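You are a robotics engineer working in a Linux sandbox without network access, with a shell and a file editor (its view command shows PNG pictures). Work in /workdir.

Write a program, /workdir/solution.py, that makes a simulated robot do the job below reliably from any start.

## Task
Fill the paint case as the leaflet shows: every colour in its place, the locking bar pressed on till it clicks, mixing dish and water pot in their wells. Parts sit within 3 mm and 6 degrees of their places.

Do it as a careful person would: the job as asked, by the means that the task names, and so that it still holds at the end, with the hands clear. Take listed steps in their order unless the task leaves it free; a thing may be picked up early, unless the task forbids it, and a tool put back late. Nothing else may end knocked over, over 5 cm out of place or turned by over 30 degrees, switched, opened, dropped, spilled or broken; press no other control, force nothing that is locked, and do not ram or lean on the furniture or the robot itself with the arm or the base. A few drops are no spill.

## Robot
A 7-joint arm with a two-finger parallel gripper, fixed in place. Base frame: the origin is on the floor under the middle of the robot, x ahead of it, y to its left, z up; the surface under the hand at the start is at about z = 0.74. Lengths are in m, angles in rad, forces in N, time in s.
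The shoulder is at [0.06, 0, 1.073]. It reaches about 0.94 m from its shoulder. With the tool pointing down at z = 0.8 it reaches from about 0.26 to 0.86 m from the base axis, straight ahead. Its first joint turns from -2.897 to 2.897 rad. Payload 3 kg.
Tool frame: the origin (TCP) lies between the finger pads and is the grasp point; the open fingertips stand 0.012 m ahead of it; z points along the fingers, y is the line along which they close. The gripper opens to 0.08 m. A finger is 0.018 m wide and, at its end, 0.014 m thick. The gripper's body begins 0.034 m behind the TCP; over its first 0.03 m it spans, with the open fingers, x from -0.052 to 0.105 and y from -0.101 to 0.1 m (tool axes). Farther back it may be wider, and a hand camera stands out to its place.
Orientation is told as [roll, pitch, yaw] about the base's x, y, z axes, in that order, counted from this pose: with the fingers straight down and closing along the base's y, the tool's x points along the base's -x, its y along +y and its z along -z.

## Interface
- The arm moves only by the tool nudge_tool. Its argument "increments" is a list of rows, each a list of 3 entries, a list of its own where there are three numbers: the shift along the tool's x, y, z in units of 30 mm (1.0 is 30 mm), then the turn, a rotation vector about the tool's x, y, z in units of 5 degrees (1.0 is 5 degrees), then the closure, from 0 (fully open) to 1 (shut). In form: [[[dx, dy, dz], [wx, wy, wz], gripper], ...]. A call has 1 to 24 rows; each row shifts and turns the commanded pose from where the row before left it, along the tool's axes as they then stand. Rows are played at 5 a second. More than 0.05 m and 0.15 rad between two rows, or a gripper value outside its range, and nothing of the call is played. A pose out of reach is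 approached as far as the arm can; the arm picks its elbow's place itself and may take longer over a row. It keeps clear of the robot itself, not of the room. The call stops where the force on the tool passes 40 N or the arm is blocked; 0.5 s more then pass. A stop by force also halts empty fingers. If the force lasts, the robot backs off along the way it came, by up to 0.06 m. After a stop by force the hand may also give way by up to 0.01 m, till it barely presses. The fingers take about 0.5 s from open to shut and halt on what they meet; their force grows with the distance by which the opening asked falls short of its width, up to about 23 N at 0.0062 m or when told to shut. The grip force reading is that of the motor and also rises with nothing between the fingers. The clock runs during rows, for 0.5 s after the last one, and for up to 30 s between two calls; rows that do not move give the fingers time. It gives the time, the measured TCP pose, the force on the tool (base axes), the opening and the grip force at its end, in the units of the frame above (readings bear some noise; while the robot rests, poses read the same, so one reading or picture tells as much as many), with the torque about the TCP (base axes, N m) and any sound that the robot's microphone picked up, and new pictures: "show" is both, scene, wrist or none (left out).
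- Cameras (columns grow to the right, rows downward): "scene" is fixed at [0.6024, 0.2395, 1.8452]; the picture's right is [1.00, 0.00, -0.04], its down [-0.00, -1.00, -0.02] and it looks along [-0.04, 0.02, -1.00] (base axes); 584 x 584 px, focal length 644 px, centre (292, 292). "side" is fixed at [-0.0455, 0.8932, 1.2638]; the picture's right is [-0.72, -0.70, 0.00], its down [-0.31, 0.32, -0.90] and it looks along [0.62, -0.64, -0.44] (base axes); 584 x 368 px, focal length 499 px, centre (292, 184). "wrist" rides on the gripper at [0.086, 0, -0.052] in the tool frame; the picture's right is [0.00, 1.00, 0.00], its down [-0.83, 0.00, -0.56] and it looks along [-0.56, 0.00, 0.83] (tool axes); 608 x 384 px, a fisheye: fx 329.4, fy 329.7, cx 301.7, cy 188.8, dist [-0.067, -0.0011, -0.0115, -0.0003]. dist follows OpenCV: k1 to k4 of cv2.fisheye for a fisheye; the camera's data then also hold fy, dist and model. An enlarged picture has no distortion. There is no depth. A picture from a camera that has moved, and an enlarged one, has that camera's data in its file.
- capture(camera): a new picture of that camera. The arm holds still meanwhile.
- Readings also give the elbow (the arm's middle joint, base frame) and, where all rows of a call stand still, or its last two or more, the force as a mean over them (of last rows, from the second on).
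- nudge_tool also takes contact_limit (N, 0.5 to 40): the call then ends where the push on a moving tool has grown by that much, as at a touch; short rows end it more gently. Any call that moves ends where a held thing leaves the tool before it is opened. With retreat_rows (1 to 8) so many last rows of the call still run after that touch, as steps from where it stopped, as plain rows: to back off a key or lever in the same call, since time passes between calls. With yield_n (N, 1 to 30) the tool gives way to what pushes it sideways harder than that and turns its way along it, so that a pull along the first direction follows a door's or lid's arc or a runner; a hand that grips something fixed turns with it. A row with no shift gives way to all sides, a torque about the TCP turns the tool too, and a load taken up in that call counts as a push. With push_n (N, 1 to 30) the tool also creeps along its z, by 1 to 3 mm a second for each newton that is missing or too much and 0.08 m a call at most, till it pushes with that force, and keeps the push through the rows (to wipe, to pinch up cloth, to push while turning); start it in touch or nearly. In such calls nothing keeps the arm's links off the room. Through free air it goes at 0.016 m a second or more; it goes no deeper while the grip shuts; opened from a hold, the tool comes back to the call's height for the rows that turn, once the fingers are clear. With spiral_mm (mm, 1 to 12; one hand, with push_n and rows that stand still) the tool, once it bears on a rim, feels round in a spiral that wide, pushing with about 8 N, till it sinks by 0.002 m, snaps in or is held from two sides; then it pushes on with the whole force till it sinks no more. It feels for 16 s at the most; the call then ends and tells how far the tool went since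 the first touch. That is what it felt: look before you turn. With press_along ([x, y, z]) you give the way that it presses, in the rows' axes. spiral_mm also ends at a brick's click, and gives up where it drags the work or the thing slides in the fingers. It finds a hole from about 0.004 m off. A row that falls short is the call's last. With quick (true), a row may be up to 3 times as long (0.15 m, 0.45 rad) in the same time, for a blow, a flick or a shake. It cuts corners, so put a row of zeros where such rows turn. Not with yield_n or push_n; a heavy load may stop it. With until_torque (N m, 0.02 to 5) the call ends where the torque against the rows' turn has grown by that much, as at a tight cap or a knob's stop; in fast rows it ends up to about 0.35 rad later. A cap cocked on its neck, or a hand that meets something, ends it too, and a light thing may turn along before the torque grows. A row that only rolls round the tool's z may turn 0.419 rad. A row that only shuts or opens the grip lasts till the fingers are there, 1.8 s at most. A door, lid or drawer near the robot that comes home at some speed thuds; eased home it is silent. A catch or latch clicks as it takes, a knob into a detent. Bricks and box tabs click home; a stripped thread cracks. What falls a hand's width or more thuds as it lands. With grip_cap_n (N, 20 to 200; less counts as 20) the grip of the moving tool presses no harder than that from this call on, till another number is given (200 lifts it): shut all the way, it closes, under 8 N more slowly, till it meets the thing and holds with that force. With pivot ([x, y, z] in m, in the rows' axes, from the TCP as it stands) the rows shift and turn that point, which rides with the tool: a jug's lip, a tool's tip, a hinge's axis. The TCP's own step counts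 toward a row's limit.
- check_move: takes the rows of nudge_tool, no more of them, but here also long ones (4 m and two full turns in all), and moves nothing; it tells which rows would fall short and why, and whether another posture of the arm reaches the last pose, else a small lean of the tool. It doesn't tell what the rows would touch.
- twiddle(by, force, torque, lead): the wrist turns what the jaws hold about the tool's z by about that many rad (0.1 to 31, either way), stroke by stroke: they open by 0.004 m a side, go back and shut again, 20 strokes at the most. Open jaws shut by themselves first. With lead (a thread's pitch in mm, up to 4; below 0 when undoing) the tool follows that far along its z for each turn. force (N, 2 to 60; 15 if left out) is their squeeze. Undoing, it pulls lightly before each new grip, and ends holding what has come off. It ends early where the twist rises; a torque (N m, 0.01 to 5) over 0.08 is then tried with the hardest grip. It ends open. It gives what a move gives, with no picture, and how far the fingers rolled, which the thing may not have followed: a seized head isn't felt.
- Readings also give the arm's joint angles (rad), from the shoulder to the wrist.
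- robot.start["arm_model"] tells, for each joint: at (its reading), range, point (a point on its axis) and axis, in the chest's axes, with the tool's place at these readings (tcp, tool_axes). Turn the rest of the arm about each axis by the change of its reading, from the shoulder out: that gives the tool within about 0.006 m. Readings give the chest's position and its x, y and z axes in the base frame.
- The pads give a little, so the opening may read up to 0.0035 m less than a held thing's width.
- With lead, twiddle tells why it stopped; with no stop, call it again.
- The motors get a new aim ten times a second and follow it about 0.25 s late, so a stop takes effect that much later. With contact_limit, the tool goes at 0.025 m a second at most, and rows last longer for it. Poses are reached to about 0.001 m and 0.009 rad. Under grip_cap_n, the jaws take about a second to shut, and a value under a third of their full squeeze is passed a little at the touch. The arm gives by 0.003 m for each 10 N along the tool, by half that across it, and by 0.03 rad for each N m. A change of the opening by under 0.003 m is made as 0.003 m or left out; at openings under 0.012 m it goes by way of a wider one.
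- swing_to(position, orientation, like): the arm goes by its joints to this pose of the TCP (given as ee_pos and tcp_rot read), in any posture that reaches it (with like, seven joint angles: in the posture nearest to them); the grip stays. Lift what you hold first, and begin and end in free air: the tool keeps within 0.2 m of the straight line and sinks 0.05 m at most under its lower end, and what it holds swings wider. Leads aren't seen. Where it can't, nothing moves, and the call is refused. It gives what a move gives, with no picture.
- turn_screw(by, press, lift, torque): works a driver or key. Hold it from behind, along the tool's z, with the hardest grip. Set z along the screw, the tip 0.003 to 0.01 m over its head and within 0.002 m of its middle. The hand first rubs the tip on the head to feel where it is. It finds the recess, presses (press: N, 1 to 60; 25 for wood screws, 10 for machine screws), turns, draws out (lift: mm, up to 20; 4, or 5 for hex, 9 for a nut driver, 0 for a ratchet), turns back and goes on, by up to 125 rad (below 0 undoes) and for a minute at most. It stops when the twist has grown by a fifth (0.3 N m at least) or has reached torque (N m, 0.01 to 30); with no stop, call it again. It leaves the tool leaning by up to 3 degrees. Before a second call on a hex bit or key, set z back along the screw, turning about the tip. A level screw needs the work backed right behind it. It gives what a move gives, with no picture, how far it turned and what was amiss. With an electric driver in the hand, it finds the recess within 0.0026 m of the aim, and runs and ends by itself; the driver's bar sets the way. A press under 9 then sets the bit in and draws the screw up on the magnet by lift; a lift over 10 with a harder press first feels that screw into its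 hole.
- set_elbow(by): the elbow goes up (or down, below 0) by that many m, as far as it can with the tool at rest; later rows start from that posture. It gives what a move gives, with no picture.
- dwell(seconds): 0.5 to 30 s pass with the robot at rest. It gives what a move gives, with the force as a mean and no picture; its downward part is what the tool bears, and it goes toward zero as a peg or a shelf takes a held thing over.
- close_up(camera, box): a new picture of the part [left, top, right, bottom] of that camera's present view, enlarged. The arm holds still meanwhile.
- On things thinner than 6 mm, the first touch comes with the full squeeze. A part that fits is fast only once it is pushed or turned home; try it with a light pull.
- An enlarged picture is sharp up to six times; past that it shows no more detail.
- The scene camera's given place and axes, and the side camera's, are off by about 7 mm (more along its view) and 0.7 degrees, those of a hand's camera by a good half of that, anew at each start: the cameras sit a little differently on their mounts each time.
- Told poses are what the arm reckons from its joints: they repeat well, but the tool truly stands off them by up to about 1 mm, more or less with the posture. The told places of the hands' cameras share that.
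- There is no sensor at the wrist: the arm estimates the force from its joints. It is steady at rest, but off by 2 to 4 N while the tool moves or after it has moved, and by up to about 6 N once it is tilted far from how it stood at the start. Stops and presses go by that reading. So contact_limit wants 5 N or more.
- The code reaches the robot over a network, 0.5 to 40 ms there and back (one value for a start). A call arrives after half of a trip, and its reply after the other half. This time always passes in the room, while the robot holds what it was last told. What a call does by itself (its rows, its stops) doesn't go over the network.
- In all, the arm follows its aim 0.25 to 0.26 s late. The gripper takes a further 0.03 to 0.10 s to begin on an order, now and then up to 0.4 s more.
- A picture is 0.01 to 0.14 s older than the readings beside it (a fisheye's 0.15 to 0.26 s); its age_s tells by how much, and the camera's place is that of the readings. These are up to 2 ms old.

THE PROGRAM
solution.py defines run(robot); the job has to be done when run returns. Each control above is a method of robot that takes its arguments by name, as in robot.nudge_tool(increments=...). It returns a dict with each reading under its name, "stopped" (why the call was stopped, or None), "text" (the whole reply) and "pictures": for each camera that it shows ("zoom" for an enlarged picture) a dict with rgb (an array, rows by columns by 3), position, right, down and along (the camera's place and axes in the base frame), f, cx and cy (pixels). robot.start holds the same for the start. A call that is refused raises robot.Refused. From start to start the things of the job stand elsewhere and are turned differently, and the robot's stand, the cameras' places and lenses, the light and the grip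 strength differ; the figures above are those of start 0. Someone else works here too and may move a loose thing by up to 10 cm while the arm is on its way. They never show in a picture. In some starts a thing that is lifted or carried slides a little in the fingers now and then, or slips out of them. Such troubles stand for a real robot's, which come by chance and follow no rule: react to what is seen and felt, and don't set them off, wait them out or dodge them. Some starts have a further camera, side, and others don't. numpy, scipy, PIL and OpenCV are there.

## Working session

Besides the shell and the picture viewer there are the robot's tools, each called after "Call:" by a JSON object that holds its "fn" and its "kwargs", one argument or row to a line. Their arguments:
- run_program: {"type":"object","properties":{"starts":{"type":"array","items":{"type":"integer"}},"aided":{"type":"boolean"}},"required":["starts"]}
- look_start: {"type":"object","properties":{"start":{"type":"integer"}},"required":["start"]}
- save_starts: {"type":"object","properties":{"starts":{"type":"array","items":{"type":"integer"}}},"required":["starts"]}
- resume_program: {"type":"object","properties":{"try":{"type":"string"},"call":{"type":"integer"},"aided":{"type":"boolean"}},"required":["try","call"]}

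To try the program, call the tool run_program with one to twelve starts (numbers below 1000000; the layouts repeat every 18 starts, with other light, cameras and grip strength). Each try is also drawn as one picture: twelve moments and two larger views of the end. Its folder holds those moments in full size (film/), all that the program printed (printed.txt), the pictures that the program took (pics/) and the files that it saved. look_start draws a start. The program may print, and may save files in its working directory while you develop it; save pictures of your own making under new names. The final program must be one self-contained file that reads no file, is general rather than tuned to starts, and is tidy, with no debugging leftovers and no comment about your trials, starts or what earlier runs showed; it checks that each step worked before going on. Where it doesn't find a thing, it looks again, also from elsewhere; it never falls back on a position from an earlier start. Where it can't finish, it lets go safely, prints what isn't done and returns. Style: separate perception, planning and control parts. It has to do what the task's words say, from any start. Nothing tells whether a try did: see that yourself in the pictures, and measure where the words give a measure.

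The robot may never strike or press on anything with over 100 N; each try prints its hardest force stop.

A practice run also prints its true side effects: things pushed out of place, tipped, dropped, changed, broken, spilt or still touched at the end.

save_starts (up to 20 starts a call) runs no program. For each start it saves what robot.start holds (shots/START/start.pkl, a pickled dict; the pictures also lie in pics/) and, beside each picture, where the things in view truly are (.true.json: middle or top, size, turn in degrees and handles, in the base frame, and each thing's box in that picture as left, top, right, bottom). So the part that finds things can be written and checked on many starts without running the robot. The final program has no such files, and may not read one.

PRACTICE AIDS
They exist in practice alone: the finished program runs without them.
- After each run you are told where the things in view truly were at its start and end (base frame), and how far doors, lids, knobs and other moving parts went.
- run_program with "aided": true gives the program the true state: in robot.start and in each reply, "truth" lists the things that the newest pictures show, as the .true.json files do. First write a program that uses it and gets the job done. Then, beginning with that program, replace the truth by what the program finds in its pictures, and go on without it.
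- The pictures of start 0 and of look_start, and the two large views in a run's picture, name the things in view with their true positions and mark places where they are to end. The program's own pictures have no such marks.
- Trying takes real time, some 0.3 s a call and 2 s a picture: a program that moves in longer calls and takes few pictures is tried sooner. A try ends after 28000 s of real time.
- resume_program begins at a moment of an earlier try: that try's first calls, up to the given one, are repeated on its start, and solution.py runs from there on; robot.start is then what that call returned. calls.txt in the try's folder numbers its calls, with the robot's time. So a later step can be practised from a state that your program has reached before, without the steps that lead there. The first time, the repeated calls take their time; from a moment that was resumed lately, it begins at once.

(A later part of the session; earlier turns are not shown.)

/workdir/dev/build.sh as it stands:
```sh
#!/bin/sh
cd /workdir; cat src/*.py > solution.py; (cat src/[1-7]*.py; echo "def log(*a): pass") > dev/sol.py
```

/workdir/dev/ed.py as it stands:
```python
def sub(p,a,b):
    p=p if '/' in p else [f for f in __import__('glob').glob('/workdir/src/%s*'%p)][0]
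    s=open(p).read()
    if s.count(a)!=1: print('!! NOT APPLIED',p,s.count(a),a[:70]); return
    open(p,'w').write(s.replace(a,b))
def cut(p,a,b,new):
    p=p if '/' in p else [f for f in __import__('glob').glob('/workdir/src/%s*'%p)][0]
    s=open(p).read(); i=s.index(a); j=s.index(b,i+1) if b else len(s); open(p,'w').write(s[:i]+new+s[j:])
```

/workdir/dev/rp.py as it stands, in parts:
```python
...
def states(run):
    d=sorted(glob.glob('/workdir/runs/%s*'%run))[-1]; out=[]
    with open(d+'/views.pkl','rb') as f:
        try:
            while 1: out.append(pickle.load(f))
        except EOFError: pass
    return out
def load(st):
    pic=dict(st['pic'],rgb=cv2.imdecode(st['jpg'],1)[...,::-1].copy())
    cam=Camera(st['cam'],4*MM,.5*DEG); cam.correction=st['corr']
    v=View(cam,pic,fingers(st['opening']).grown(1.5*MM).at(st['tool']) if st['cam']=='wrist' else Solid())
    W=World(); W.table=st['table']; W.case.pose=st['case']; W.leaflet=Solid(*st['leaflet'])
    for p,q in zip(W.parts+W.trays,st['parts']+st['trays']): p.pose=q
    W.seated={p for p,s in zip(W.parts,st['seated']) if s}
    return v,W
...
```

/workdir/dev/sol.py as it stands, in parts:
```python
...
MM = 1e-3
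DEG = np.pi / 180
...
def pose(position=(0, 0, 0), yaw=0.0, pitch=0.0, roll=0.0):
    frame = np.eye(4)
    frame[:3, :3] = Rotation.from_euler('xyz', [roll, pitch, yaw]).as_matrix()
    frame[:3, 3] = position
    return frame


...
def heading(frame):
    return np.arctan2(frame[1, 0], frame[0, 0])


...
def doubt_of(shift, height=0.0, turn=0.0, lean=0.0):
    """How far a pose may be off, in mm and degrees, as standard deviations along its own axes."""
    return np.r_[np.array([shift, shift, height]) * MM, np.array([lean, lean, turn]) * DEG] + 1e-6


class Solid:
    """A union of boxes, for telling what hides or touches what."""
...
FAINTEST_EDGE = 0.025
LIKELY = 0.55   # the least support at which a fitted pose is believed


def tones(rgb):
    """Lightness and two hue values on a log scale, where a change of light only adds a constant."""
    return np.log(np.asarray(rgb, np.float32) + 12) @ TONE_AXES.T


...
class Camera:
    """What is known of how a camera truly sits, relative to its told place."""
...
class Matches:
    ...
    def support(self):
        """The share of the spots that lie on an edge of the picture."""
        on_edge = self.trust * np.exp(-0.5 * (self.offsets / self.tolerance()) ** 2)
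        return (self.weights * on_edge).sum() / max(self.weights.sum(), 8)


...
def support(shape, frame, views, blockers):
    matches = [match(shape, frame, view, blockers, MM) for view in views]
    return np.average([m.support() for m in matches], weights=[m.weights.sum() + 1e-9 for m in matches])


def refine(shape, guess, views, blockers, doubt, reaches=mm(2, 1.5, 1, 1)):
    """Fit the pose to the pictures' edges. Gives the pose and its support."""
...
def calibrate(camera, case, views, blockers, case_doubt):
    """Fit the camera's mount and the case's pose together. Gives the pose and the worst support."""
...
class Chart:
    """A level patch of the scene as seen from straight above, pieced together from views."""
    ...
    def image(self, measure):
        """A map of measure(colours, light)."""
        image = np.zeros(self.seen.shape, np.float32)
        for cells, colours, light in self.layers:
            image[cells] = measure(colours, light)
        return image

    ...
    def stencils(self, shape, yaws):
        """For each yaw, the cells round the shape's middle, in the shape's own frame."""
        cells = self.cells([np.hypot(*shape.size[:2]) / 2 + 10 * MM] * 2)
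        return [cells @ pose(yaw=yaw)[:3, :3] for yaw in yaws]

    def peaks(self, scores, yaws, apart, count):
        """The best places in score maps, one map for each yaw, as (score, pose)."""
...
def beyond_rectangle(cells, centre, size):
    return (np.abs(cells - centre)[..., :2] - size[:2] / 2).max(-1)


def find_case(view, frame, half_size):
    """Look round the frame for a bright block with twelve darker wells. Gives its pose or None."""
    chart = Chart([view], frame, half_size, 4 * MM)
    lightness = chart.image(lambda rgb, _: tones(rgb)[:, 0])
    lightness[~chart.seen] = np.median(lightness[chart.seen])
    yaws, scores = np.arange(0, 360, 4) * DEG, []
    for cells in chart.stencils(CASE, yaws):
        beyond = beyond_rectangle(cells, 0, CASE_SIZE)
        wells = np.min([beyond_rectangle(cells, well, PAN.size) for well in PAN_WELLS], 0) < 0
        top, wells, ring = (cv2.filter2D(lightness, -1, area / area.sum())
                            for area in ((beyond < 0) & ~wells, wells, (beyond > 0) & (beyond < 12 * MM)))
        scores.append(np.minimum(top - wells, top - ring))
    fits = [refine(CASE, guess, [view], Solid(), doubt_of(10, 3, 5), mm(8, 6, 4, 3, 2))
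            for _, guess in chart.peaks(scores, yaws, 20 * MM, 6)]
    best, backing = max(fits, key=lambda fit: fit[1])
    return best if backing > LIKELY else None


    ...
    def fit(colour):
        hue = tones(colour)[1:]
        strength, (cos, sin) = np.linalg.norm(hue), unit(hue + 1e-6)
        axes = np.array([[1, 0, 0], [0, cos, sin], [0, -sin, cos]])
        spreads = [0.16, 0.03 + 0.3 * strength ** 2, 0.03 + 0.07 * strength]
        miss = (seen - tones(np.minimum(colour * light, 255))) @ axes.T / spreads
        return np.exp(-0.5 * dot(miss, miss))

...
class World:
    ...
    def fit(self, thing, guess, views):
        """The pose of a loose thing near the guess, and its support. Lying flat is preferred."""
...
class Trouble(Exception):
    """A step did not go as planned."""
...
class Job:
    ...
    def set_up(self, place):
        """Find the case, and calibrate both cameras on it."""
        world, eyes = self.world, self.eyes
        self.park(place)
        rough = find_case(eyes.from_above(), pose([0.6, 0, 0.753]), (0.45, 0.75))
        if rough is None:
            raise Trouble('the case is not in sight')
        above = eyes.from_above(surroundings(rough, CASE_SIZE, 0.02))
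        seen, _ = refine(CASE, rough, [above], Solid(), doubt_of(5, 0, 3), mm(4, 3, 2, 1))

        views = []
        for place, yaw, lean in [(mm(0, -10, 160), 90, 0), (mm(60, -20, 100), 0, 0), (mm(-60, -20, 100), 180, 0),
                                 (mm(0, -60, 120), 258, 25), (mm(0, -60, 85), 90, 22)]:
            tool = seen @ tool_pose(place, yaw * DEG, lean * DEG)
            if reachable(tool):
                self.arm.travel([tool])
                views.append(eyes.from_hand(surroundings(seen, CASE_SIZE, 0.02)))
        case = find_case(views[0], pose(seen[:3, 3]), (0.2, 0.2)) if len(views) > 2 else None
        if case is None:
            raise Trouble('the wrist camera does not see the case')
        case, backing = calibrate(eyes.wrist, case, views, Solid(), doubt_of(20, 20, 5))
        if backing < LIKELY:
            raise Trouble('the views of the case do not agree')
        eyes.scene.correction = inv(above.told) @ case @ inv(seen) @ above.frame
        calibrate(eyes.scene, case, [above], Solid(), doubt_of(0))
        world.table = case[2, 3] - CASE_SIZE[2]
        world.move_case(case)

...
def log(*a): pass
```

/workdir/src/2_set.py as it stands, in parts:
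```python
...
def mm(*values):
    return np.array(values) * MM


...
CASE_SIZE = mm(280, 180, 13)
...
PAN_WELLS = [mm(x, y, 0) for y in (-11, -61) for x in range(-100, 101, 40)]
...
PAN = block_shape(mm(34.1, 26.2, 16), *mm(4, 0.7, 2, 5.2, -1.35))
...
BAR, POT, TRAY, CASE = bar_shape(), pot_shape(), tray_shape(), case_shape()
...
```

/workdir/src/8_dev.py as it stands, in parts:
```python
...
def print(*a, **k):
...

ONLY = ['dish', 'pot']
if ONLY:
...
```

View /workdir/v/a.png

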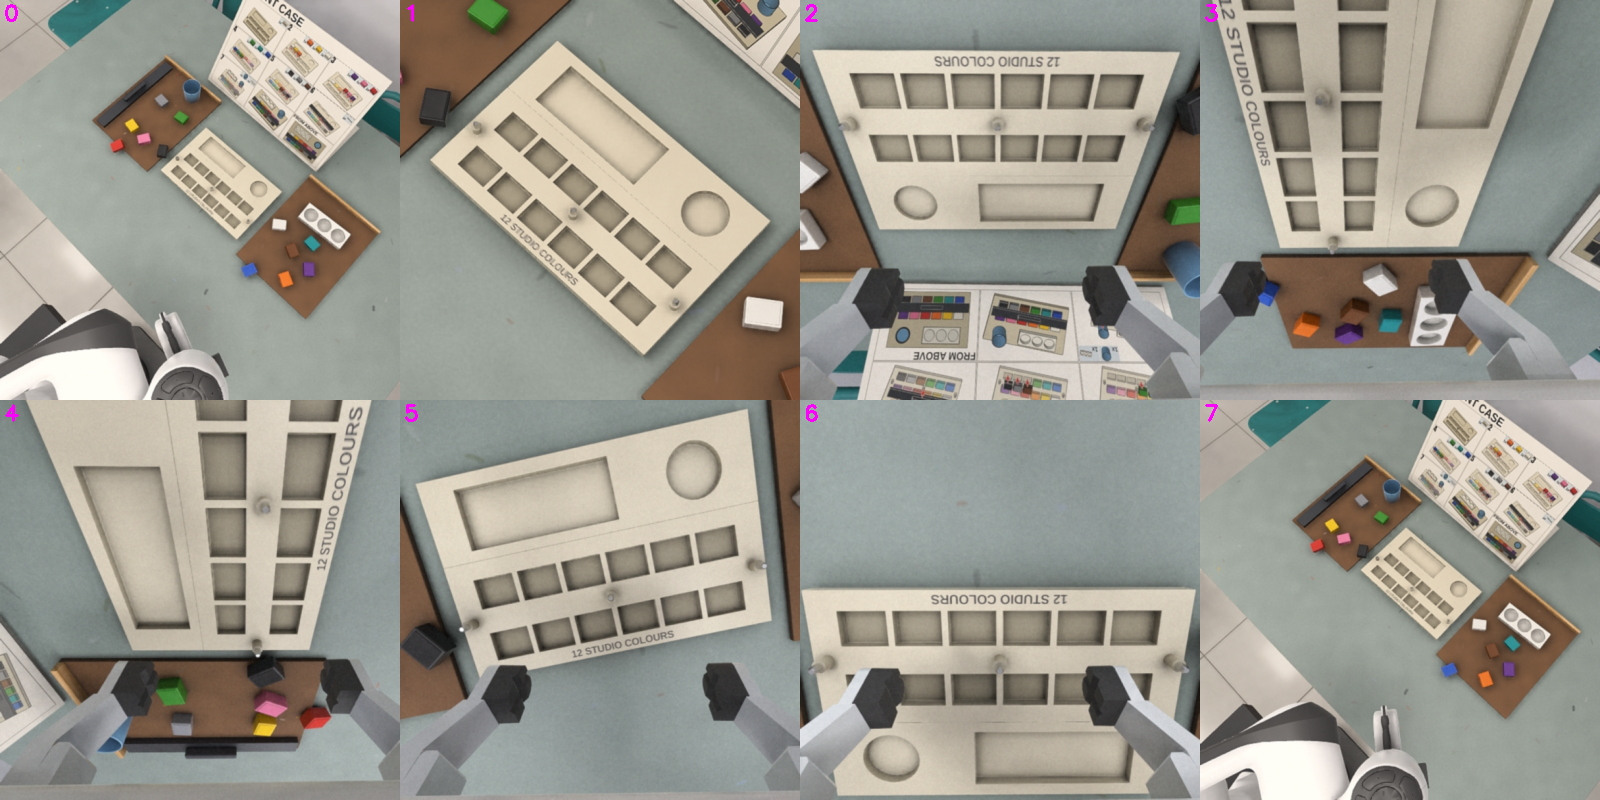

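```bash
cd /workdir && cat > /tmp/a.py <<'EOF'
import sys; sys.path.insert(0,'/workdir/dev')
from rp import *
S=states('010_start3')
np.set_printoptions(precision=3)
v,W=load(S[2])
frame=pose([.703,.119,.753]); half_size=(.2,.2); view=v
chart = Chart([view], frame, half_size, 4 * MM)
lightness = chart.image(lambda rgb, _: tones(rgb)[:, 0])
lightness[~chart.seen] = np.median(lightness[chart.seen])
yaws, scores = np.arange(0, 360, 4) * DEG, []
for cells in chart.stencils(CASE, yaws):
    beyond = beyond_rectangle(cells, 0, CASE_SIZE)
    wells = np.min([beyond_rectangle(cells, well, PAN.size) for well in PAN_WELLS], 0) < 0
    top, wells, ring = (cv2.filter2D(lightness, -1, area / area.sum())
                        for area in ((beyond < 0) & ~wells, wells, (beyond > 0) & (beyond < 12 * MM)))
    scores.append(np.minimum(top - wells, top - ring))
for s,guess in chart.peaks(scores, yaws, 20 * MM, 6):
    f,b=refine(CASE, guess, [view], Solid(), doubt_of(10, 3, 5), mm(8, 6, 4, 3, 2))
    print('%.3f'%s,guess[:3,3],heading(guess)/DEG,f[:3,3],heading(f)/DEG,b)
    f,b=refine(CASE, guess, [view], Solid(), doubt_of(10, 5, 5,1), mm(8, 6, 4, 3, 2,1))
    print('      ',f[:3,3],heading(f)/DEG,b)
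views=[load(S[k])[0] for k in range(2,7)]
for d in (-.04,0,.04):
    cam=Camera('wrist',4*MM,.5*DEG)
    for v in views: v.camera=cam
    f,b=calibrate(cam,pose([.703,.119+d,.753],-90*DEG),views,Solid(),doubt_of(20,20,5))
    print(d,f[:3,3],b,[round(support(CASE,f,[v],Solid()),2) for v in views])
EOF
python /tmp/a.py
```

```text
0.182 [0.703 0.115 0.753] -87.99999999999999 [0.704 0.114 0.753] -89.47054948706578 0.9095126721485521
       [0.705 0.114 0.753] -89.56921842646527 0.9736996654142253
0.125 [0.707 0.075 0.753] -87.99999999999999 [0.705 0.074 0.754] -89.46242402162983 0.6587819797383241
       [0.705 0.074 0.754] -89.61200634648542 0.6894777867916743
0.122 [0.703 0.135 0.753] -87.99999999999999 [0.704 0.131 0.754] -89.43227864706726 0.4938864528021211
       [0.704 0.132 0.754] -89.57452746593253 0.48550114822753815
0.119 [0.703 0.155 0.753] -87.99999999999999 [0.704 0.154 0.753] -89.46764185069188 0.6360016123322646
       [0.704 0.154 0.753] -89.56492978618856 0.6580740774445238
0.119 [0.703 0.095 0.753] -87.99999999999999 [0.704 0.099 0.754] -89.45419813049182 0.5178125768154297
       [0.705 0.1   0.754] -89.60394714715555 0.5409257678167405
0.105 [0.707 0.055 0.753] -87.99999999999999 [0.705 0.057 0.754] -89.44564464927383 0.4086902488251496
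       [0.705 0.057 0.754] -89.59469478871354 0.42093778656160347
-0.04 [0.703 0.079 0.754] 0.6202694008504934 [np.float64(0.63), np.float64(0.62), np.float64(0.84), np.float64(0.7), np.float64(0.8)]
0 [0.703 0.119 0.753] 0.8725832948162078 [np.float64(0.88), np.float64(0.87), np.float64(0.97), np.float64(0.97), np.float64(0.95)]
0.04 [0.703 0.159 0.754] 0.6047414618737514 [np.float64(0.6), np.float64(0.66), np.float64(0.73), np.float64(0.66), np.float64(0.74)]
```

```bash
cd /workdir && cat > /tmp/a.py <<'EOF'
import sys; sys.path.insert(0,'/workdir/dev')
from rp import *
S=states('010_start3')
np.set_printoptions(precision=3)
rough = find_case(load(S[0])[0], pose([0.6, 0, 0.753]), (0.45, 0.75))
above=load(S[1])[0]
seen, b = refine(CASE, rough, [above], Solid(), doubt_of(5, 0, 3), mm(4, 3, 2, 1))
print(rough[:3,3],seen[:3,3],b)
v,W=load(S[2])
frame=pose(seen[:3,3]); half_size=(.2,.2); view=v
chart = Chart([view], frame, half_size, 4 * MM)
lightness = chart.image(lambda rgb, _: tones(rgb)[:, 0])
lightness[~chart.seen] = np.median(lightness[chart.seen])
yaws, scores = np.arange(0, 360, 4) * DEG, []
for cells in chart.stencils(CASE, yaws):
    beyond = beyond_rectangle(cells, 0, CASE_SIZE)
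    wells = np.min([beyond_rectangle(cells, well, PAN.size) for well in PAN_WELLS], 0) < 0
    top, wells, ring = (cv2.filter2D(lightness, -1, area / area.sum())
                        for area in ((beyond < 0) & ~wells, wells, (beyond > 0) & (beyond < 12 * MM)))
    scores.append(np.minimum(top - wells, top - ring))
for s,guess in chart.peaks(scores, yaws, 20 * MM, 6):
    f,b=refine(CASE, guess, [view], Solid(), doubt_of(10, 3, 5), mm(8, 6, 4, 3, 2))
    print('%.3f'%s,guess[:3,3],heading(guess)/DEG,f[:3,3],heading(f)/DEG,b)
EOF
python /tmp/a.py
```

```text
[0.702 0.116 0.749] [0.702 0.116 0.749] 0.9790875365820033
0.160 [0.706 0.124 0.749] -87.99999999999999 [0.704 0.123 0.754] -89.44954935535912 0.5339784257481222
0.152 [0.706 0.104 0.749] -87.99999999999999 [0.704 0.107 0.754] -89.43670974112801 0.5315420501075254
0.110 [0.706 0.072 0.749] -87.99999999999999 [0.705 0.074 0.754] -89.46149531969924 0.6580701183637684
0.106 [0.706 0.156 0.749] -87.99999999999999 [0.704 0.154 0.753] -89.47264892802326 0.6369155854044978
0.101 [0.706 0.052 0.749] -87.99999999999999 [0.705 0.057 0.754] -89.44312837571606 0.408654615176391
0.096 [0.802 0.12  0.749] 92.0 [0.797 0.115 0.754] 90.79702907846456 0.20340403554423056
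```

```bash
cd /workdir && grep -h '^case' runs/008*/log.txt | awk '{print $NF}' | sort -n | head -5; grep -h '^hold' runs/008*/log.txt | awk '{print $(NF-1)}' | sort -n | head -8 | xargs; grep -h '^look' runs/008*/log.txt | awk '{print $(NF-1)}' | sort -n | head -8 | xargs; grep -h '^seat' runs/008*/log.txt
cat > /tmp/e1.py <<'EOF'
import sys; sys.path.insert(0,'/workdir/dev')
from ed import *
sub('3','''    fits = [refine(CASE, guess, [view], Solid(), doubt_of(10, 3, 5), mm(8, 6, 4, 3, 2))
            for _, guess in chart.peaks(scores, yaws, 20 * MM, 6)]
    best, backing = max(fits, key=lambda fit: fit[1])
    return best if backing > LIKELY else None
''','''
    def best_fit(guesses):
        fits = [refine(CASE, guess, [view], Solid(), doubt_of(10, 3, 5), mm(8, 6, 4, 3, 2))
                for guess in guesses]
        return max(fits, key=lambda fit: fit[1])

    rough, _ = best_fit(guess for _, guess in chart.peaks(scores, yaws, 20 * MM, 6))
    # The wells repeat along the rows, so a fit that is shifted that way can look good too.
    best, backing = best_fit(rough @ pose(mm(x, 0, 0)) for x in range(-48, 49, 8))
    return best if backing > LIKELY else None
''')
sub('3',"LIKELY = 0.55   # the least support at which a fitted pose is believed","LIKELY = 0.55   # the least support at which a fitted pose is believed\nSURE = 0.72     # the same for the case, whose wells repeat")
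sub('7',"""        if backing < LIKELY:
            raise Trouble('the views of the case do not agree')""","""        if backing < SURE:
            raise Trouble('the views of the case do not agree')""")
sub('7',"""        if backing < LIKELY:
            raise Trouble('the case is not where it was')""","""        if backing < SURE:
            raise Trouble('the case is not where it was')""")
sub('7',"        if backing < SURE:\n            raise Trouble('the views","        log('calibration', backing)\n        if backing < SURE:\n            raise Trouble('the views")
sub('8',"ONLY = ['dish', 'pot']","ONLY = []")
EOF
python /tmp/e1.py; dev/build.sh
```

```text
0.8094
0.813
0.8178
0.8283
0.8297
0.6066 0.6096 0.6283 0.6478 0.6534 0.7266 0.7554 0.7578
0.5584 0.6248 0.657 0.6734 0.71 0.7682 0.7889 0.7954
seat [-0.1 0.4 0.1 | -0.0 0.0 0.1] 0.8275 [2.5 0.7 0.8 | 1.8 16.0 -1.3] 0.7945
seat [0.0 -0.4 -0.5 | -0.0 0.0 -0.0] 0.8665 [-1.8 -0.5 -2.0 | -0.1 -2.0 0.0] 0.9933
seat [0.4 0.1 -0.2 | -0.0 0.0 -0.4] 0.8986 [-3.4 -0.1 0.8 | -2.3 9.0 0.3] 0.8179
seat [0.2 -0.2 -0.2 | -0.0 0.0 0.2] 0.8183 [-5.0 -0.2 -0.6 | -0.0 10.0 -1.0] 0.8175
seat [-0.2 0.3 0.0 | 0.0 0.0 -0.0] 0.8725 [-0.7 0.3 0.1 | -0.2 -3.0 -0.0] 0.9558
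seat [-0.1 0.2 -0.1 | 0.0 0.0 0.4] 0.877 [-1.9 0.7 2.5 | 1.0 12.9 -1.5] 0.754
seat [0.6 -0.2 -0.5 | -0.0 -0.0 0.1] 0.8694 [-1.5 -0.3 -2.1 | -0.4 -3.1 0.3] 0.9912
seat [0.2 -0.0 -0.4 | 0.0 0.0 -0.1] 0.8459 [-4.6 0.4 -0.3 | 1.9 10.0 -1.3] 0.7897
seat [0.4 0.2 0.0 | -0.0 0.0 -0.0] 0.9207 [-3.4 0.4 1.0 | 0.3 9.1 -0.8] 0.786
seat [0.3 0.0 -0.3 | -0.0 0.0 -0.1] 0.8978 [-4.4 -0.1 -0.1 | -2.0 10.2 0.2] 0.7858
seat [0.2 0.2 0.1 | 0.0 0.0 -0.1] 0.8738 [0.5 0.2 0.4 | 0.3 0.1 -0.1] 0.8779
seat [0.2 -0.1 -0.4 | -0.0 0.0 -0.8] 0.9026 [-4.9 0.2 -0.0 | 1.5 11.4 -0.8] 0.7938
seat [-0.2 0.2 0.6 | -0.0 0.0 0.0] 0.7407 [-2.8 0.2 0.4 | -0.7 -0.3 0.0] 0.7222
seat [0.4 0.2 -0.2 | -0.0 -0.0 0.8] 0.6017 [1.3 -0.3 1.9 | -0.2 -1.9 0.0] 0.858
seat [-0.0 0.4 -0.2 | 0.0 -0.0 0.3] 0.6169 [0.7 -0.2 1.9 | -0.4 -1.8 -0.4] 0.8548
seat [0.5 0.1 -0.3 | 0.0 -0.0 0.7] 0.5966 [1.2 -0.3 1.6 | -0.0 -1.9 0.1] 0.8688
seat [0.4 0.4 -0.2 | 0.0 -0.0 0.5] 0.5858 [1.1 -0.0 1.6 | 0.2 -1.9 -0.1] 0.8564
seat [0.6 0.2 -0.3 | 0.0 -0.0 0.6] 0.6177 [1.7 -0.3 2.0 | 0.2 -1.9 -0.1] 0.845
```

Call:
{"fn": "run_program", "kwargs": {
  "starts": [0,1,2,3,4,5]
}}

```text
start 0: the program ran to its end; ended at 447 s after 388 calls; force stops 0; side effects: none; picture: runs/011_start0/film.png
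truly, at the start (base frame, m): paint case middle [0.62, 0.27, 0.755], turned -90.0 degrees; white paint pan middle [0.622, 0.067, 0.754], turned -164.0 degrees; yellow paint pan middle [0.482, 0.539, 0.753], turned 12.0 degrees; orange paint pan middle [0.505, -0.026, 0.754], turned 146.0 degrees; red paint pan middle [0.564, 0.531, 0.754], turned -137.0 degrees; pink paint pan middle [0.571, 0.585, 0.754], turned 161.0 degrees; purple paint pan middle [0.525, -0.08, 0.754], turned -96.0 degrees; blue paint pan middle [0.535, 0.075, 0.754], turned 27.0 degrees; teal paint pan middle [0.615, -0.11, 0.754], turned -100.0 degrees; green paint pan middle [0.665, 0.48, 0.754], turned -82.0 degrees; brown paint pan middle [0.57, -0.028, 0.754], turned 152.0 degrees; grey paint pan middle [0.64, 0.559, 0.754], turned -93.0 degrees; black paint pan middle [0.577, 0.476, 0.754], turned 13.0 degrees; mixing dish middle [0.695, -0.01, 0.754], turned -87.0 degrees; water pot middle [0.74, 0.51, 0.771], turned -90.0 degrees; locking bar middle [0.63, 0.635, 0.757], turned 0.0 degrees
truly, at the end (base frame, m): paint case middle [0.62, 0.27, 0.755], turned -90.0 degrees; white paint pan middle [0.609, 0.37, 0.754], turned -91.0 degrees; yellow paint pan middle [0.61, 0.33, 0.754], turned 90.0 degrees; orange paint pan middle [0.609, 0.29, 0.754], turned -90.0 degrees; red paint pan middle [0.609, 0.25, 0.754], turned -90.0 degrees; pink paint pan middle [0.609, 0.21, 0.754], turned -90.0 degrees; purple paint pan middle [0.61, 0.17, 0.754], turned -90.0 degrees; blue paint pan middle [0.559, 0.37, 0.754], turned 90.0 degrees; teal paint pan middle [0.615, -0.11, 0.754], turned -100.0 degrees; green paint pan middle [0.665, 0.48, 0.754], turned -82.0 degrees; brown paint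 pan middle [0.57, -0.028, 0.754], turned 152.0 degrees; grey paint pan middle [0.64, 0.559, 0.754], turned -93.0 degrees; black paint pan middle [0.461, 0.271, 0.748], turned 90.0 degrees; mixing dish middle [0.695, -0.01, 0.754], turned -87.0 degrees; water pot middle [0.74, 0.51, 0.771], turned -90.0 degrees; locking bar middle [0.63, 0.635, 0.757], turned 0.0 degrees
yellow pan: set down on the table
pink pan: it is not where it was
blue pan: it does not sit in its place
black pan: set down on the table
blue pan: the fingers have no room
blue pan: the fingers have no room
blue pan: the fingers have no room
blue pan: the fingers have no room
blue pan: the fingers have no room
blue pan: the fingers have no room
blue pan: the fingers have no room
blue pan: the fingers have no room
Not done: blue pan, teal pan, green pan, brown pan, grey pan, black pan, locking bar, mixing dish, water pot

start 1: the program ran to its end; ended at 256 s after 203 calls; force stops 0; side effects: none; picture: runs/011_start1/film.png
truly, at the start (base frame, m): paint case middle [0.72, 0.12, 0.755], turned -90.0 degrees; white paint pan middle [0.735, -0.057, 0.754], turned 146.0 degrees; yellow paint pan middle [0.583, 0.328, 0.754], turned -104.0 degrees; orange paint pan middle [0.581, -0.072, 0.753], turned 99.0 degrees; red paint pan middle [0.643, 0.444, 0.754], turned -176.0 degrees; pink paint pan middle [0.655, 0.396, 0.754], turned 58.0 degrees; purple paint pan middle [0.638, -0.215, 0.754], turned 178.0 degrees; blue paint pan middle [0.643, -0.075, 0.754], turned 57.0 degrees; teal paint pan middle [0.679, -0.269, 0.754], turned -127.0 degrees; green paint pan middle [0.761, 0.337, 0.754], turned -82.0 degrees; brown paint pan middle [0.687, -0.139, 0.754],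 turned 152.0 degrees; grey paint pan middle [0.76, 0.417, 0.754], turned -95.0 degrees; black paint pan middle [0.659, 0.321, 0.754], turned -31.0 degrees; mixing dish middle [0.795, -0.16, 0.754], turned -87.0 degrees; water pot middle [0.836, 0.368, 0.771], turned -89.0 degrees; locking bar middle [0.724, 0.492, 0.757], turned 1.0 degrees
truly, at the end (base frame, m): paint case middle [0.719, 0.12, 0.755], turned -90.0 degrees; white paint pan middle [0.708, 0.22, 0.754], turned 90.0 degrees; yellow paint pan middle [0.708, 0.18, 0.754], turned -90.0 degrees; orange paint pan middle [0.708, 0.141, 0.754], turned 90.0 degrees; red paint pan middle [0.643, 0.444, 0.754], turned -176.0 degrees; pink paint pan middle [0.655, 0.396, 0.754], turned 58.0 degrees; purple paint pan middle [0.638, -0.215, 0.754], turned 178.0 degrees; blue paint pan middle [0.643, -0.075, 0.754], turned 57.0 degrees; teal paint pan middle [0.679, -0.269, 0.754], turned -127.0 degrees; green paint pan middle [0.761, 0.337, 0.754], turned -82.0 degrees; brown paint pan middle [0.687, -0.139, 0.754], turned 152.0 degrees; grey paint pan middle [0.76, 0.417, 0.754], turned -95.0 degrees; black paint pan middle [0.659, 0.321, 0.754], turned -31.0 degrees; mixing dish middle [0.795, -0.16, 0.754], turned -87.0 degrees; water pot middle [0.836, 0.368, 0.771], turned -89.0 degrees; locking bar middle [0.724, 0.492, 0.757], turned 1.0 degrees
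orange pan: the arm did not arrive (stopped in row 5: the held thing left the tool; the commanded pose is now the measured one)
orange pan: set down on the table
orange pan: it does not sit in its place
orange pan: the fingers have no room
orange pan: the fingers have no room
orange pan: the fingers have no room
orange pan: the fingers have no room
orange pan: the fingers have no room
orange pan: the fingers have no room
orange pan: the fingers have no room
Not done: orange pan, red pan, pink pan, purple pan, blue pan, teal pan, green pan, brown pan, grey pan, black pan, locking bar, mixing dish, water pot

start 2: the program ran to its end; ended at 638 s after 590 calls; force stops 0; side effects: none; picture: runs/011_start2/film.png
truly, at the start (base frame, m): paint case middle [0.663, 0.163, 0.755], turned -92.0 degrees; white paint pan middle [0.607, -0.032, 0.754], turned 126.0 degrees; yellow paint pan middle [0.539, 0.347, 0.754], turned -80.0 degrees; orange paint pan middle [0.562, -0.133, 0.754], turned 4.0 degrees; red paint pan middle [0.536, 0.45, 0.754], turned 119.0 degrees; pink paint pan middle [0.662, 0.438, 0.754], turned 84.0 degrees; purple paint pan middle [0.527, -0.084, 0.752], turned -43.0 degrees; blue paint pan middle [0.543, -0.031, 0.754], turned -174.0 degrees; teal paint pan middle [0.585, -0.211, 0.754], turned 113.0 degrees; green paint pan middle [0.715, 0.38, 0.754], turned -82.0 degrees; brown paint pan middle [0.626, -0.087, 0.754], turned 55.0 degrees; grey paint pan middle [0.715, 0.46, 0.754], turned -96.0 degrees; black paint pan middle [0.616, 0.367, 0.754], turned -120.0 degrees; mixing dish middle [0.745, -0.11, 0.754], turned -87.0 degrees; water pot middle [0.79, 0.41, 0.771], turned -90.0 degrees; locking bar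 middle [0.68, 0.535, 0.757], turned 0.0 degrees
truly, at the end (base frame, m): paint case middle [0.663, 0.163, 0.755], turned -92.0 degrees; white paint pan middle [0.654, 0.263, 0.754], turned -92.0 degrees; yellow paint pan middle [0.654, 0.223, 0.754], turned -92.0 degrees; orange paint pan middle [0.652, 0.183, 0.754], turned 88.0 degrees; red paint pan middle [0.651, 0.144, 0.754], turned 89.0 degrees; pink paint pan middle [0.649, 0.104, 0.754], turned 88.0 degrees; purple paint pan middle [0.649, 0.063, 0.754], turned -92.0 degrees; blue paint pan middle [0.605, 0.265, 0.754], turned -92.0 degrees; teal paint pan middle [0.604, 0.225, 0.754], turned 89.0 degrees; green paint pan middle [0.602, 0.185, 0.754], turned -92.0 degrees; brown paint pan middle [0.626, -0.087, 0.754], turned 55.0 degrees; grey paint pan middle [0.715, 0.46, 0.754], turned -96.0 degrees; black paint pan middle [0.616, 0.367, 0.754], turned -120.0 degrees; mixing dish middle [0.745, -0.11, 0.754], turned -87.0 degrees; water pot middle [0.79, 0.41, 0.771], turned -90.0 degrees; locking bar middle [0.68, 0.535, 0.757], turned 0.0 degrees
orange pan: set down on the table
orange pan: it is not where it was
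orange pan: set down on the table
purple pan: set down on the table
blue pan: set down on the table
green pan: it does not sit in its place
green pan: the fingers have no room
green pan: the fingers have no room
green pan: the fingers have no room
green pan: the fingers have no room
green pan: the fingers have no room
green pan: the fingers have no room
green pan: the fingers have no room
green pan: the fingers have no room
green pan: the fingers have no room
Not done: green pan, brown pan, grey pan, black pan, locking bar, mixing dish, water pot

start 3: the program ran to its end; ended at 603 s after 587 calls; force stops 0; side effects: none; picture: runs/011_start3/film.png
truly, at the start (base frame, m): paint case middle [0.703, 0.119, 0.755], turned -90.0 degrees; white paint pan middle [0.718, -0.075, 0.754], turned 126.0 degrees; yellow paint pan middle [0.65, 0.412, 0.754], turned 79.0 degrees; orange paint pan middle [0.622, -0.177, 0.754], turned -119.0 degrees; red paint pan middle [0.58, 0.397, 0.753], turned 154.0 degrees; pink paint pan middle [0.645, 0.358, 0.754], turned -31.0 degrees; purple paint pan middle [0.681, -0.203, 0.754], turned 41.0 degrees; blue paint pan middle [0.578, -0.097, 0.752], turned -24.0 degrees; teal paint pan middle [0.738, -0.167, 0.754], turned 84.0 degrees; green paint pan middle [0.765, 0.33, 0.754], turned -82.0 degrees; brown paint pan middle [0.689, -0.143, 0.754], turned 62.0 degrees; grey paint pan middle [0.765, 0.41, 0.754], turned -96.0 degrees; black paint pan middle [0.655, 0.294, 0.754], turned 34.0 degrees; mixing dish middle [0.795, -0.16, 0.754], turned -87.0 degrees; water pot middle [0.84, 0.36, 0.771], turned -90.0 degrees; locking bar middle [0.73, 0.485, 0.757], turned 0.0 degrees
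truly, at the end (base frame, m): paint case middle [0.703, 0.119, 0.755], turned -90.0 degrees; white paint pan middle [0.691, 0.218, 0.754], turned -90.0 degrees; yellow paint pan middle [0.691, 0.179, 0.754], turned 90.0 degrees; orange paint pan middle [0.691, 0.14, 0.757], turned -90.0 degrees; red paint pan middle [0.58, 0.397, 0.753], turned 154.0 degrees; pink paint pan middle [0.645, 0.358, 0.754], turned -31.0 degrees; purple paint pan middle [0.681, -0.203, 0.754], turned 41.0 degrees; blue paint pan middle [0.578, -0.097, 0.752], turned -24.0 degrees; teal paint pan middle [0.738, -0.167, 0.754], turned 84.0 degrees; green paint pan middle [0.765, 0.33, 0.754], turned -82.0 degrees; brown paint pan middle [0.689, -0.143, 0.754], turned 62.0 degrees; grey paint pan middle [0.765, 0.41, 0.754], turned -96.0 degrees; black paint pan middle [0.655, 0.294, 0.754], turned 34.0 degrees; mixing dish middle [0.795, -0.16, 0.754], turned -87.0 degrees; water pot middle [0.84, 0.36, 0.771], turned -90.0 degrees; locking bar middle [0.73, 0.485, 0.757], turned 0.0 degrees
orange pan: it is not in the fingers
orange pan: set down on the table
orange pan: set down on the table
orange pan: set down on the table
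orange pan: set down on the table
orange pan: set down on the table
orange pan: set down on the table
orange pan: set down on the table
orange pan: set down on the table
orange pan: it does not sit in its place
Not done: orange pan, red pan, pink pan, purple pan, blue pan, teal pan, green pan, brown pan, grey pan, black pan, locking bar, mixing dish, water pot

start 4: the program ran to its end; ended at 284 s after 147 calls; force stops 0; side effects: none; picture: runs/011_start4/film.png
truly, at the start (base frame, m): paint case middle [0.67, 0.17, 0.755], turned -90.0 degrees; white paint pan middle [0.624, -0.005, 0.754], turned -164.0 degrees; yellow paint pan middle [0.542, 0.386, 0.754], turned 32.0 degrees; orange paint pan middle [0.575, -0.11, 0.754], turned -99.0 degrees; red paint pan middle [0.589, 0.452, 0.754], turned 74.0 degrees; pink paint pan middle [0.639, 0.432, 0.754], turned -82.0 degrees; purple paint pan middle [0.575, -0.18, 0.754], turned -96.0 degrees; blue paint pan middle [0.575, -0.04, 0.754], turned -98.0 degrees; teal paint pan middle [0.671, -0.229, 0.753], turned 10.0 degrees; green paint pan middle [0.715, 0.38, 0.754], turned -82.0 degrees; brown paint pan middle [0.645, -0.11, 0.754], turned -92.0 degrees; grey paint pan middle [0.687, 0.45, 0.754], turned -78.0 degrees; black paint pan middle [0.647, 0.362, 0.754], turned 30.0 degrees; mixing dish middle [0.745, -0.11, 0.754], turned -87.0 degrees; water pot middle [0.79, 0.41, 0.771], turned -90.0 degrees; locking bar middle [0.68, 0.535, 0.757], turned 0.0 degrees
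truly, at the end (base frame, m): paint case middle [0.67, 0.17, 0.755], turned -90.0 degrees; white paint pan middle [0.624, -0.005, 0.754], turned -164.0 degrees; yellow paint pan middle [0.542, 0.386, 0.754], turned 32.0 degrees; orange paint pan middle [0.575, -0.11, 0.754], turned -99.0 degrees; red paint pan middle [0.589, 0.452, 0.754], turned 74.0 degrees; pink paint pan middle [0.639, 0.432, 0.754], turned -82.0 degrees; purple paint pan middle [0.575, -0.18, 0.754], turned -96.0 degrees; blue paint pan middle [0.575, -0.04, 0.754], turned -98.0 degrees; teal paint pan middle [0.671, -0.229, 0.753], turned 10.0 degrees; green paint pan middle [0.715, 0.38, 0.754], turned -82.0 degrees; brown paint pan middle [0.645, -0.11, 0.754], turned -92.0 degrees; grey paint pan middle [0.687, 0.45, 0.754], turned -78.0 degrees; black paint pan middle [0.647, 0.362, 0.754], turned 30.0 degrees; mixing dish middle [0.745, -0.11, 0.754], turned -87.0 degrees; water pot middle [0.79, 0.41, 0.771], turned -90.0 degrees; locking bar middle [0.68, 0.535, 0.757], turned 0.0 degrees
white pan: the wrist camera does not see the case
white pan: the wrist camera does not see the case
white pan: the wrist camera does not see the case
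white pan: the wrist camera does not see the case
white pan: the wrist camera does not see the case
white pan: the wrist camera does not see the case
white pan: the wrist camera does not see the case
white pan: the wrist camera does not see the case
white pan: the wrist camera does not see the case
white pan: the arm did not arrive (it fell short)
Not done: white pan, yellow pan, orange pan, red pan, pink pan, purple pan, blue pan, teal pan, green pan, brown pan, grey pan, black pan, locking bar, mixing dish, water pot

start 5: the program ran to its end; ended at 189 s after 148 calls; force stops 0; side effects: none; picture: runs/011_start5/film.png
truly, at the start (base frame, m): paint case middle [0.522, 0.478, 0.755], turned -48.0 degrees; white paint pan middle [0.614, 0.301, 0.754], turned 49.0 degrees; yellow paint pan middle [0.31, 0.595, 0.754], turned 11.0 degrees; orange paint pan middle [0.615, 0.207, 0.753], turned 33.0 degrees; red paint pan middle [0.25, 0.611, 0.754], turned -60.0 degrees; pink paint pan middle [0.308, 0.675, 0.754], turned -51.0 degrees; purple paint pan middle [0.772, 0.276, 0.754], turned 137.0 degrees; blue paint pan middle [0.578, 0.255, 0.754], turned 38.0 degrees; teal paint pan middle [0.68, 0.231, 0.754], turned -85.0 degrees; green paint pan middle [0.414, 0.668, 0.754], turned -37.0 degrees; brown paint pan middle [0.786, 0.198, 0.754], turned -138.0 degrees; grey paint pan middle [0.378, 0.624, 0.754], turned -172.0 degrees; black paint pan middle [0.297, 0.532, 0.754], turned -123.0 degrees; mixing dish middle [0.781, 0.343, 0.754], turned -42.0 degrees; water pot middle [0.445, 0.742, 0.771], turned -45.0 degrees; locking bar middle [0.279, 0.753, 0.757], turned 45.0 degrees
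truly, at the end (base frame, m): paint case middle [0.522, 0.478, 0.755], turned -48.0 degrees; white paint pan middle [0.447, 0.546, 0.754], turned 132.0 degrees; yellow paint pan middle [0.473, 0.516, 0.754], turned -48.0 degrees; orange paint pan middle [0.615, 0.207, 0.753], turned 33.0 degrees; red paint pan middle [0.25, 0.611, 0.754], turned -60.0 degrees; pink paint pan middle [0.308, 0.675, 0.754], turned -51.0 degrees; purple paint pan middle [0.772, 0.276, 0.754], turned 137.0 degrees; blue paint pan middle [0.578, 0.255, 0.754], turned 38.0 degrees; teal paint pan middle [0.68, 0.231, 0.754], turned -85.0 degrees; green paint pan middle [0.414, 0.668, 0.754], turned -37.0 degrees; brown paint pan middle [0.786, 0.198, 0.754], turned -138.0 degrees; grey paint pan middle [0.378, 0.624, 0.754], turned -172.0 degrees; black paint pan middle [0.297, 0.532, 0.754], turned -123.0 degrees; mixing dish middle [0.781, 0.343, 0.754], turned -42.0 degrees; water pot middle [0.445, 0.742, 0.771], turned -45.0 degrees; locking bar middle [0.279, 0.753, 0.757], turned 45.0 degrees
yellow pan: it does not sit in its place
yellow pan: the fingers have no room
yellow pan: the fingers have no room
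yellow pan: the fingers have no room
yellow pan: the fingers have no room
yellow pan: the fingers have no room
yellow pan: the fingers have no room
yellow pan: the fingers have no room
yellow pan: the fingers have no room
yellow pan: the fingers have no room
Not done: yellow pan, orange pan, red pan, pink pan, purple pan, blue pan, teal pan, green pan, brown pan, grey pan, black pan, locking bar, mixing dish, water pot
```

```bash
cd /workdir; for s in 0 1 2 5; do echo "--- $s"; grep -h -E '^(seat|calib|SPIRAL)|does not' runs/011_start$s/log.txt | cut -c1-150; done
```

```text
--- 0
calibration 0.8966
seat [0.6 -0.0 -0.5 | 0.0 -0.0 -0.8] 0.8415 [2.3 0.1 -0.5 | 0.8 12.7 -0.9] 0.7962
seat [0.4 0.1 -0.4 | 0.0 -0.0 -0.2] 0.8547 [-1.6 0.3 -1.7 | 0.9 -4.4 -0.4] 0.9466
seat [0.7 -0.0 -0.5 | -0.0 -0.0 0.3] 0.7227 [-6.8 0.0 -2.4 | 0.3 10.7 -0.3] 0.8687
seat [0.4 -0.3 -0.5 | -0.0 -0.0 1.1] 0.6989 [-5.7 -0.6 -1.9 | -0.6 13.9 0.7] 0.8246
seat [0.8 -0.3 -0.4 | -0.0 0.0 0.5] 0.8477 [1.4 -0.5 -1.1 | -0.8 13.5 0.6] 0.8448
seat [1.0 0.2 -0.4 | -0.0 0.0 -0.3] 0.8725 [-4.2 0.6 0.0 | 2.5 8.3 -1.0] 0.8139
seat [0.6 -0.2 -0.4 | 0.0 -0.0 0.1] 0.7636 [-3.1 -0.0 -3.5 | 0.1 -4.1 0.2] 0.9783
>> blue pan: it does not sit in its place
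--- 1
calibration 0.8916
seat [-0.5 -0.1 -0.5 | -0.0 -0.0 0.2] 0.884 [2.0 -0.2 -1.9 | -0.8 4.7 -0.1] 0.8728
seat [-0.2 0.1 -0.4 | 0.0 -0.0 0.3] 0.8975 [-5.0 0.1 -1.3 | 3.2 12.0 -2.0] 0.8309
SPIRAL [-2.8 1.6 4.3 | 0.7 -1.1 0.5]  of: [2.967, -2.793]
seat [-0.5 -0.2 -0.2 | -0.0 -0.0 0.1] 0.8173 [-3.1 -0.5 -2.7 | 0.4 0.3 -0.1] 0.9854
>> orange pan: it does not sit in its place
--- 2
calibration 0.916
seat [0.9 -0.4 -0.7 | 0.0 -0.0 -0.1] 0.8715 [-0.2 -0.4 -1.9 | 0.0 0.5 0.1] 0.9222
seat [0.5 -0.1 -0.7 | -0.0 -0.0 -0.5] 0.8209 [-5.6 0.1 -1.9 | 1.1 7.7 0.1] 0.8019
seat [1.2 -0.0 -0.4 | -0.0 0.0 0.6] 0.7408 [-6.5 -0.1 -2.6 | 0.8 9.4 -0.6] 0.8782
seat [0.7 0.1 -0.3 | -0.0 0.0 0.0] 0.879 [-4.3 -0.2 -0.5 | -2.9 5.7 0.4] 0.8166
seat [0.1 -0.3 -0.4 | -0.0 0.0 -0.0] 0.8435 [-2.7 -0.3 -2.3 | -0.1 -3.5 0.0] 0.9678
seat [0.6 -0.0 -0.6 | 0.0 -0.0 -1.0] 0.753 [-6.9 0.1 -2.0 | -0.4 10.9 0.2] 0.866
seat [0.9 -0.2 -0.6 | 0.0 -0.0 -0.4] 0.8457 [-2.3 0.0 -2.9 | 0.0 -4.2 -0.1] 0.9642
seat [0.9 -0.1 -0.5 | 0.0 0.0 -0.3] 0.7695 [-6.7 0.0 -2.5 | -0.3 9.5 0.4] 0.8583
seat [0.2 -0.0 -0.8 | -0.0 -0.0 -0.5] 0.7979 [-2.4 0.1 -3.0 | -0.3 0.7 0.1] 0.9865
>> green pan: it does not sit in its place
--- 5
calibration 0.9075
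seat [-0.0 0.3 -0.7 | -0.0 -0.0 -0.3] 0.8575 [0.7 0.4 -1.6 | -0.2 15.4 -0.0] 0.8491
seat [-0.7 0.0 -0.7 | -0.0 0.0 1.0] 0.6368 [3.2 -0.2 -4.3 | 0.3 3.4 0.2] 0.9456
>> yellow pan: it does not sit in its place
```

```bash
cd /workdir && sed -n '/== orange/,$p' runs/011_start3/log.txt | cut -c1-130 | head -90
```

```text
== orange pan 110.3 []
  pic 31
look [-0.2 0.1 -0.0 | 0.0 0.0 0.7] 0.8723 0
  pic 32
look [-0.0 -0.0 -0.0 | 0.0 0.0 0.0] 0.7485 0
took [-0.7 0.5 -0.3 | 0.3 0.2 -0.1] 0 [61.1 -0.   0. ] True
>> orange pan: it is not in the fingers
== orange pan 128.9 []
  pic 37
look [-0.4 1.1 -0.0 | -0.0 -0.0 -0.1] 0.8356 8.538e-07
  pic 38
look [0.1 0.0 -0.0 | 0.0 -0.0 0.0] 0.7139 1.207e-06
took [0.1 0.2 -0.1 | 0.2 0.2 -0.0] 0.0332 [-26.9  -0.    0. ] False
  pic 39
hold [0.4 -3.3 -2.4 | -1.8 -0.6 0.3] 0.9782 0.0332
>> orange pan: set down on the table
== orange pan 156.8 []
  pic 44
look [-1.5 0.3 -2.0 | -0.5 0.1 0.2] 0.9542 0.5305
  pic 45
look [0.7 0.1 1.8 | 0.4 -0.6 -0.1] 0.8619 0.3912
took [0.3 -0.2 -0.1 | 0.2 0.2 0.2] 0.0252 [-90.7  -0.    0. ] True
  pic 46
hold [0.4 -0.6 0.5 | 0.4 0.7 0.4] 0.9918 0.0252
  pic 47
hold [1.4 0.1 -0.9 | 0.2 -2.4 0.2] 0.9423 0.0252
case [-0.1 -0.3 -0.1 | -0.0 0.0 0.0] 0.949
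  pic 48
hold [0.3 -0.3 -0.1 | -0.7 -0.7 -1.2] 0.9038 0.0252
case [-0.1 0.1 -0.1 | -0.0 0.0 0.0] 0.9387
enter [-0.5 -0.4 -0.1 | 0.1 0.3 -0.1] [2.4, -1.8, 1.0]
home [0.6 0.2 -3.5 | 0.0 0.4 0.1] [-1.1, -1.9, 7.1]
  pic 49
hold [-0.1 -0.1 -0.1 | 0.0 1.1 -0.1] 0.9604 0.0252
case [0.1 -0.2 -0.0 | -0.0 0.0 -0.0] 0.9496
  pic 50
hold [0.1 0.0 -0.0 | -0.5 -1.2 -0.4] 0.9108 0.0252
case [-0.0 -0.0 -0.2 | -0.0 0.0 0.0] 0.9349
enter [-0.1 -0.5 -0.3 | -0.0 0.1 -0.1] [1.2, 0.5, 1.8]
home [0.1 -0.4 -3.7 | 0.1 0.3 -0.1] [-1.8, -0.1, 11.1]
  pic 51
hold [-0.2 0.1 -0.0 | 0.0 1.3 0.1] 0.9509 0.0252
case [0.1 0.1 0.1 | -0.0 0.0 -0.0] 0.94
  pic 52
hold [0.1 -0.0 -0.0 | -0.5 -1.2 0.3] 0.9175 0.0252
case [-0.0 -0.1 -0.0 | -0.0 0.0 0.0] 0.9293
enter [0.0 0.4 -0.2 | 0.1 0.1 0.1] [1.3, -0.7, 1.6]
home [0.2 0.5 -3.6 | 0.2 0.2 0.1] [-1.6, -0.7, 9.5]
>> orange pan: set down on the table
== orange pan 210.8 []
  pic 57
look [1.4 -0.1 -1.1 | 2.5 0.0 0.9] 0.9425 2.38
  pic 58
look [-0.7 -0.1 1.4 | 0.0 0.4 0.1] 0.8443 2.459
took [-0.1 0.2 0.8 | -0.4 0.1 -0.4] 0.0252 [-88.5  -0.    0. ] True
  pic 59
hold [0.4 -0.3 0.3 | 0.4 0.7 0.2] 0.9862 0.0252
  pic 60
hold [1.6 -0.3 -1.1 | -0.4 -2.4 -0.4] 0.9428 0.0252
case [-0.1 -0.3 -0.2 | -0.0 0.0 0.0] 0.9436
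  pic 61
hold [-0.0 0.4 -0.2 | -0.1 -0.9 0.6] 0.9055 0.0252
case [0.3 0.2 -0.3 | -0.0 0.0 0.0] 0.9295
enter [-1.0 0.1 0.3 | -0.2 -0.1 -0.1] [0.3, -0.5, 2.3]
home [-1.7 0.1 -2.7 | -0.2 -0.1 -0.1] [0.7, -3.1, 6.6]
  pic 62
hold [0.0 -0.4 0.3 | 0.7 1.1 0.2] 0.9508 0.0252
case [-0.1 -0.2 0.3 | -0.0 0.0 -0.0] 0.9404
  pic 63
hold [0.1 0.2 0.0 | -0.1 -0.9 0.5] 0.909 0.0252
case [0.2 -0.1 -0.3 | -0.0 0.0 0.0] 0.9326
enter [0.8 -0.2 -0.7 | 0.1 -0.2 -0.1] [1.6, -0.7, 3.9]
home [0.8 0.1 -4.1 | -0.1 0.1 -0.1] [-1.4, -0.7, 9.9]
  pic 64
hold [0.2 0.1 -0.3 | 0.4 1.1 0.1] 0.9422 0.0252
case [-0.2 0.3 0.0 | -0.0 0.0 -0.0] 0.9349
  pic 65
hold [-0.2 0.0 0.2 | -0.7 -1.0 0.0] 0.9388 0.0252
case [0.5 -0.1 -0.0 | -0.0 0.0 0.0] 0.9392
enter [-0.5 -0.1 -0.4 | -0.3 -0.4 0.4] [2.8, -1.6, 1.6]
home [-1.3 0.4 -2.9 | -0.3 -0.3 0.4] [4.2, -2.7, 5.4]
>> orange pan: set down on the table
== orange pan 268.4 []
  pic 70
look [0.0 -0.2 -2.7 | 0.8 -0.3 -1.0] 0.9533 0.6894
  pic 71
look [-0.6 0.3 1.1 | 2.7 0.0 0.5] 0.8492 3.385
took [-0.3 -0.3 0.3 | 0.0 -0.1 0.1] 0.0252 [-91.  -0.   0.] True
  pic 72
hold [-0.1 -0.5 1.4 | 0.5 0.9 0.5] 0.9851 0.0252
```

```bash
cd /workdir && python dev/rp.py 011_start3 400 30 31o 32o 36 37o 38o 39o 44o 45 46 48 48o
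```

```text
(no output)
```

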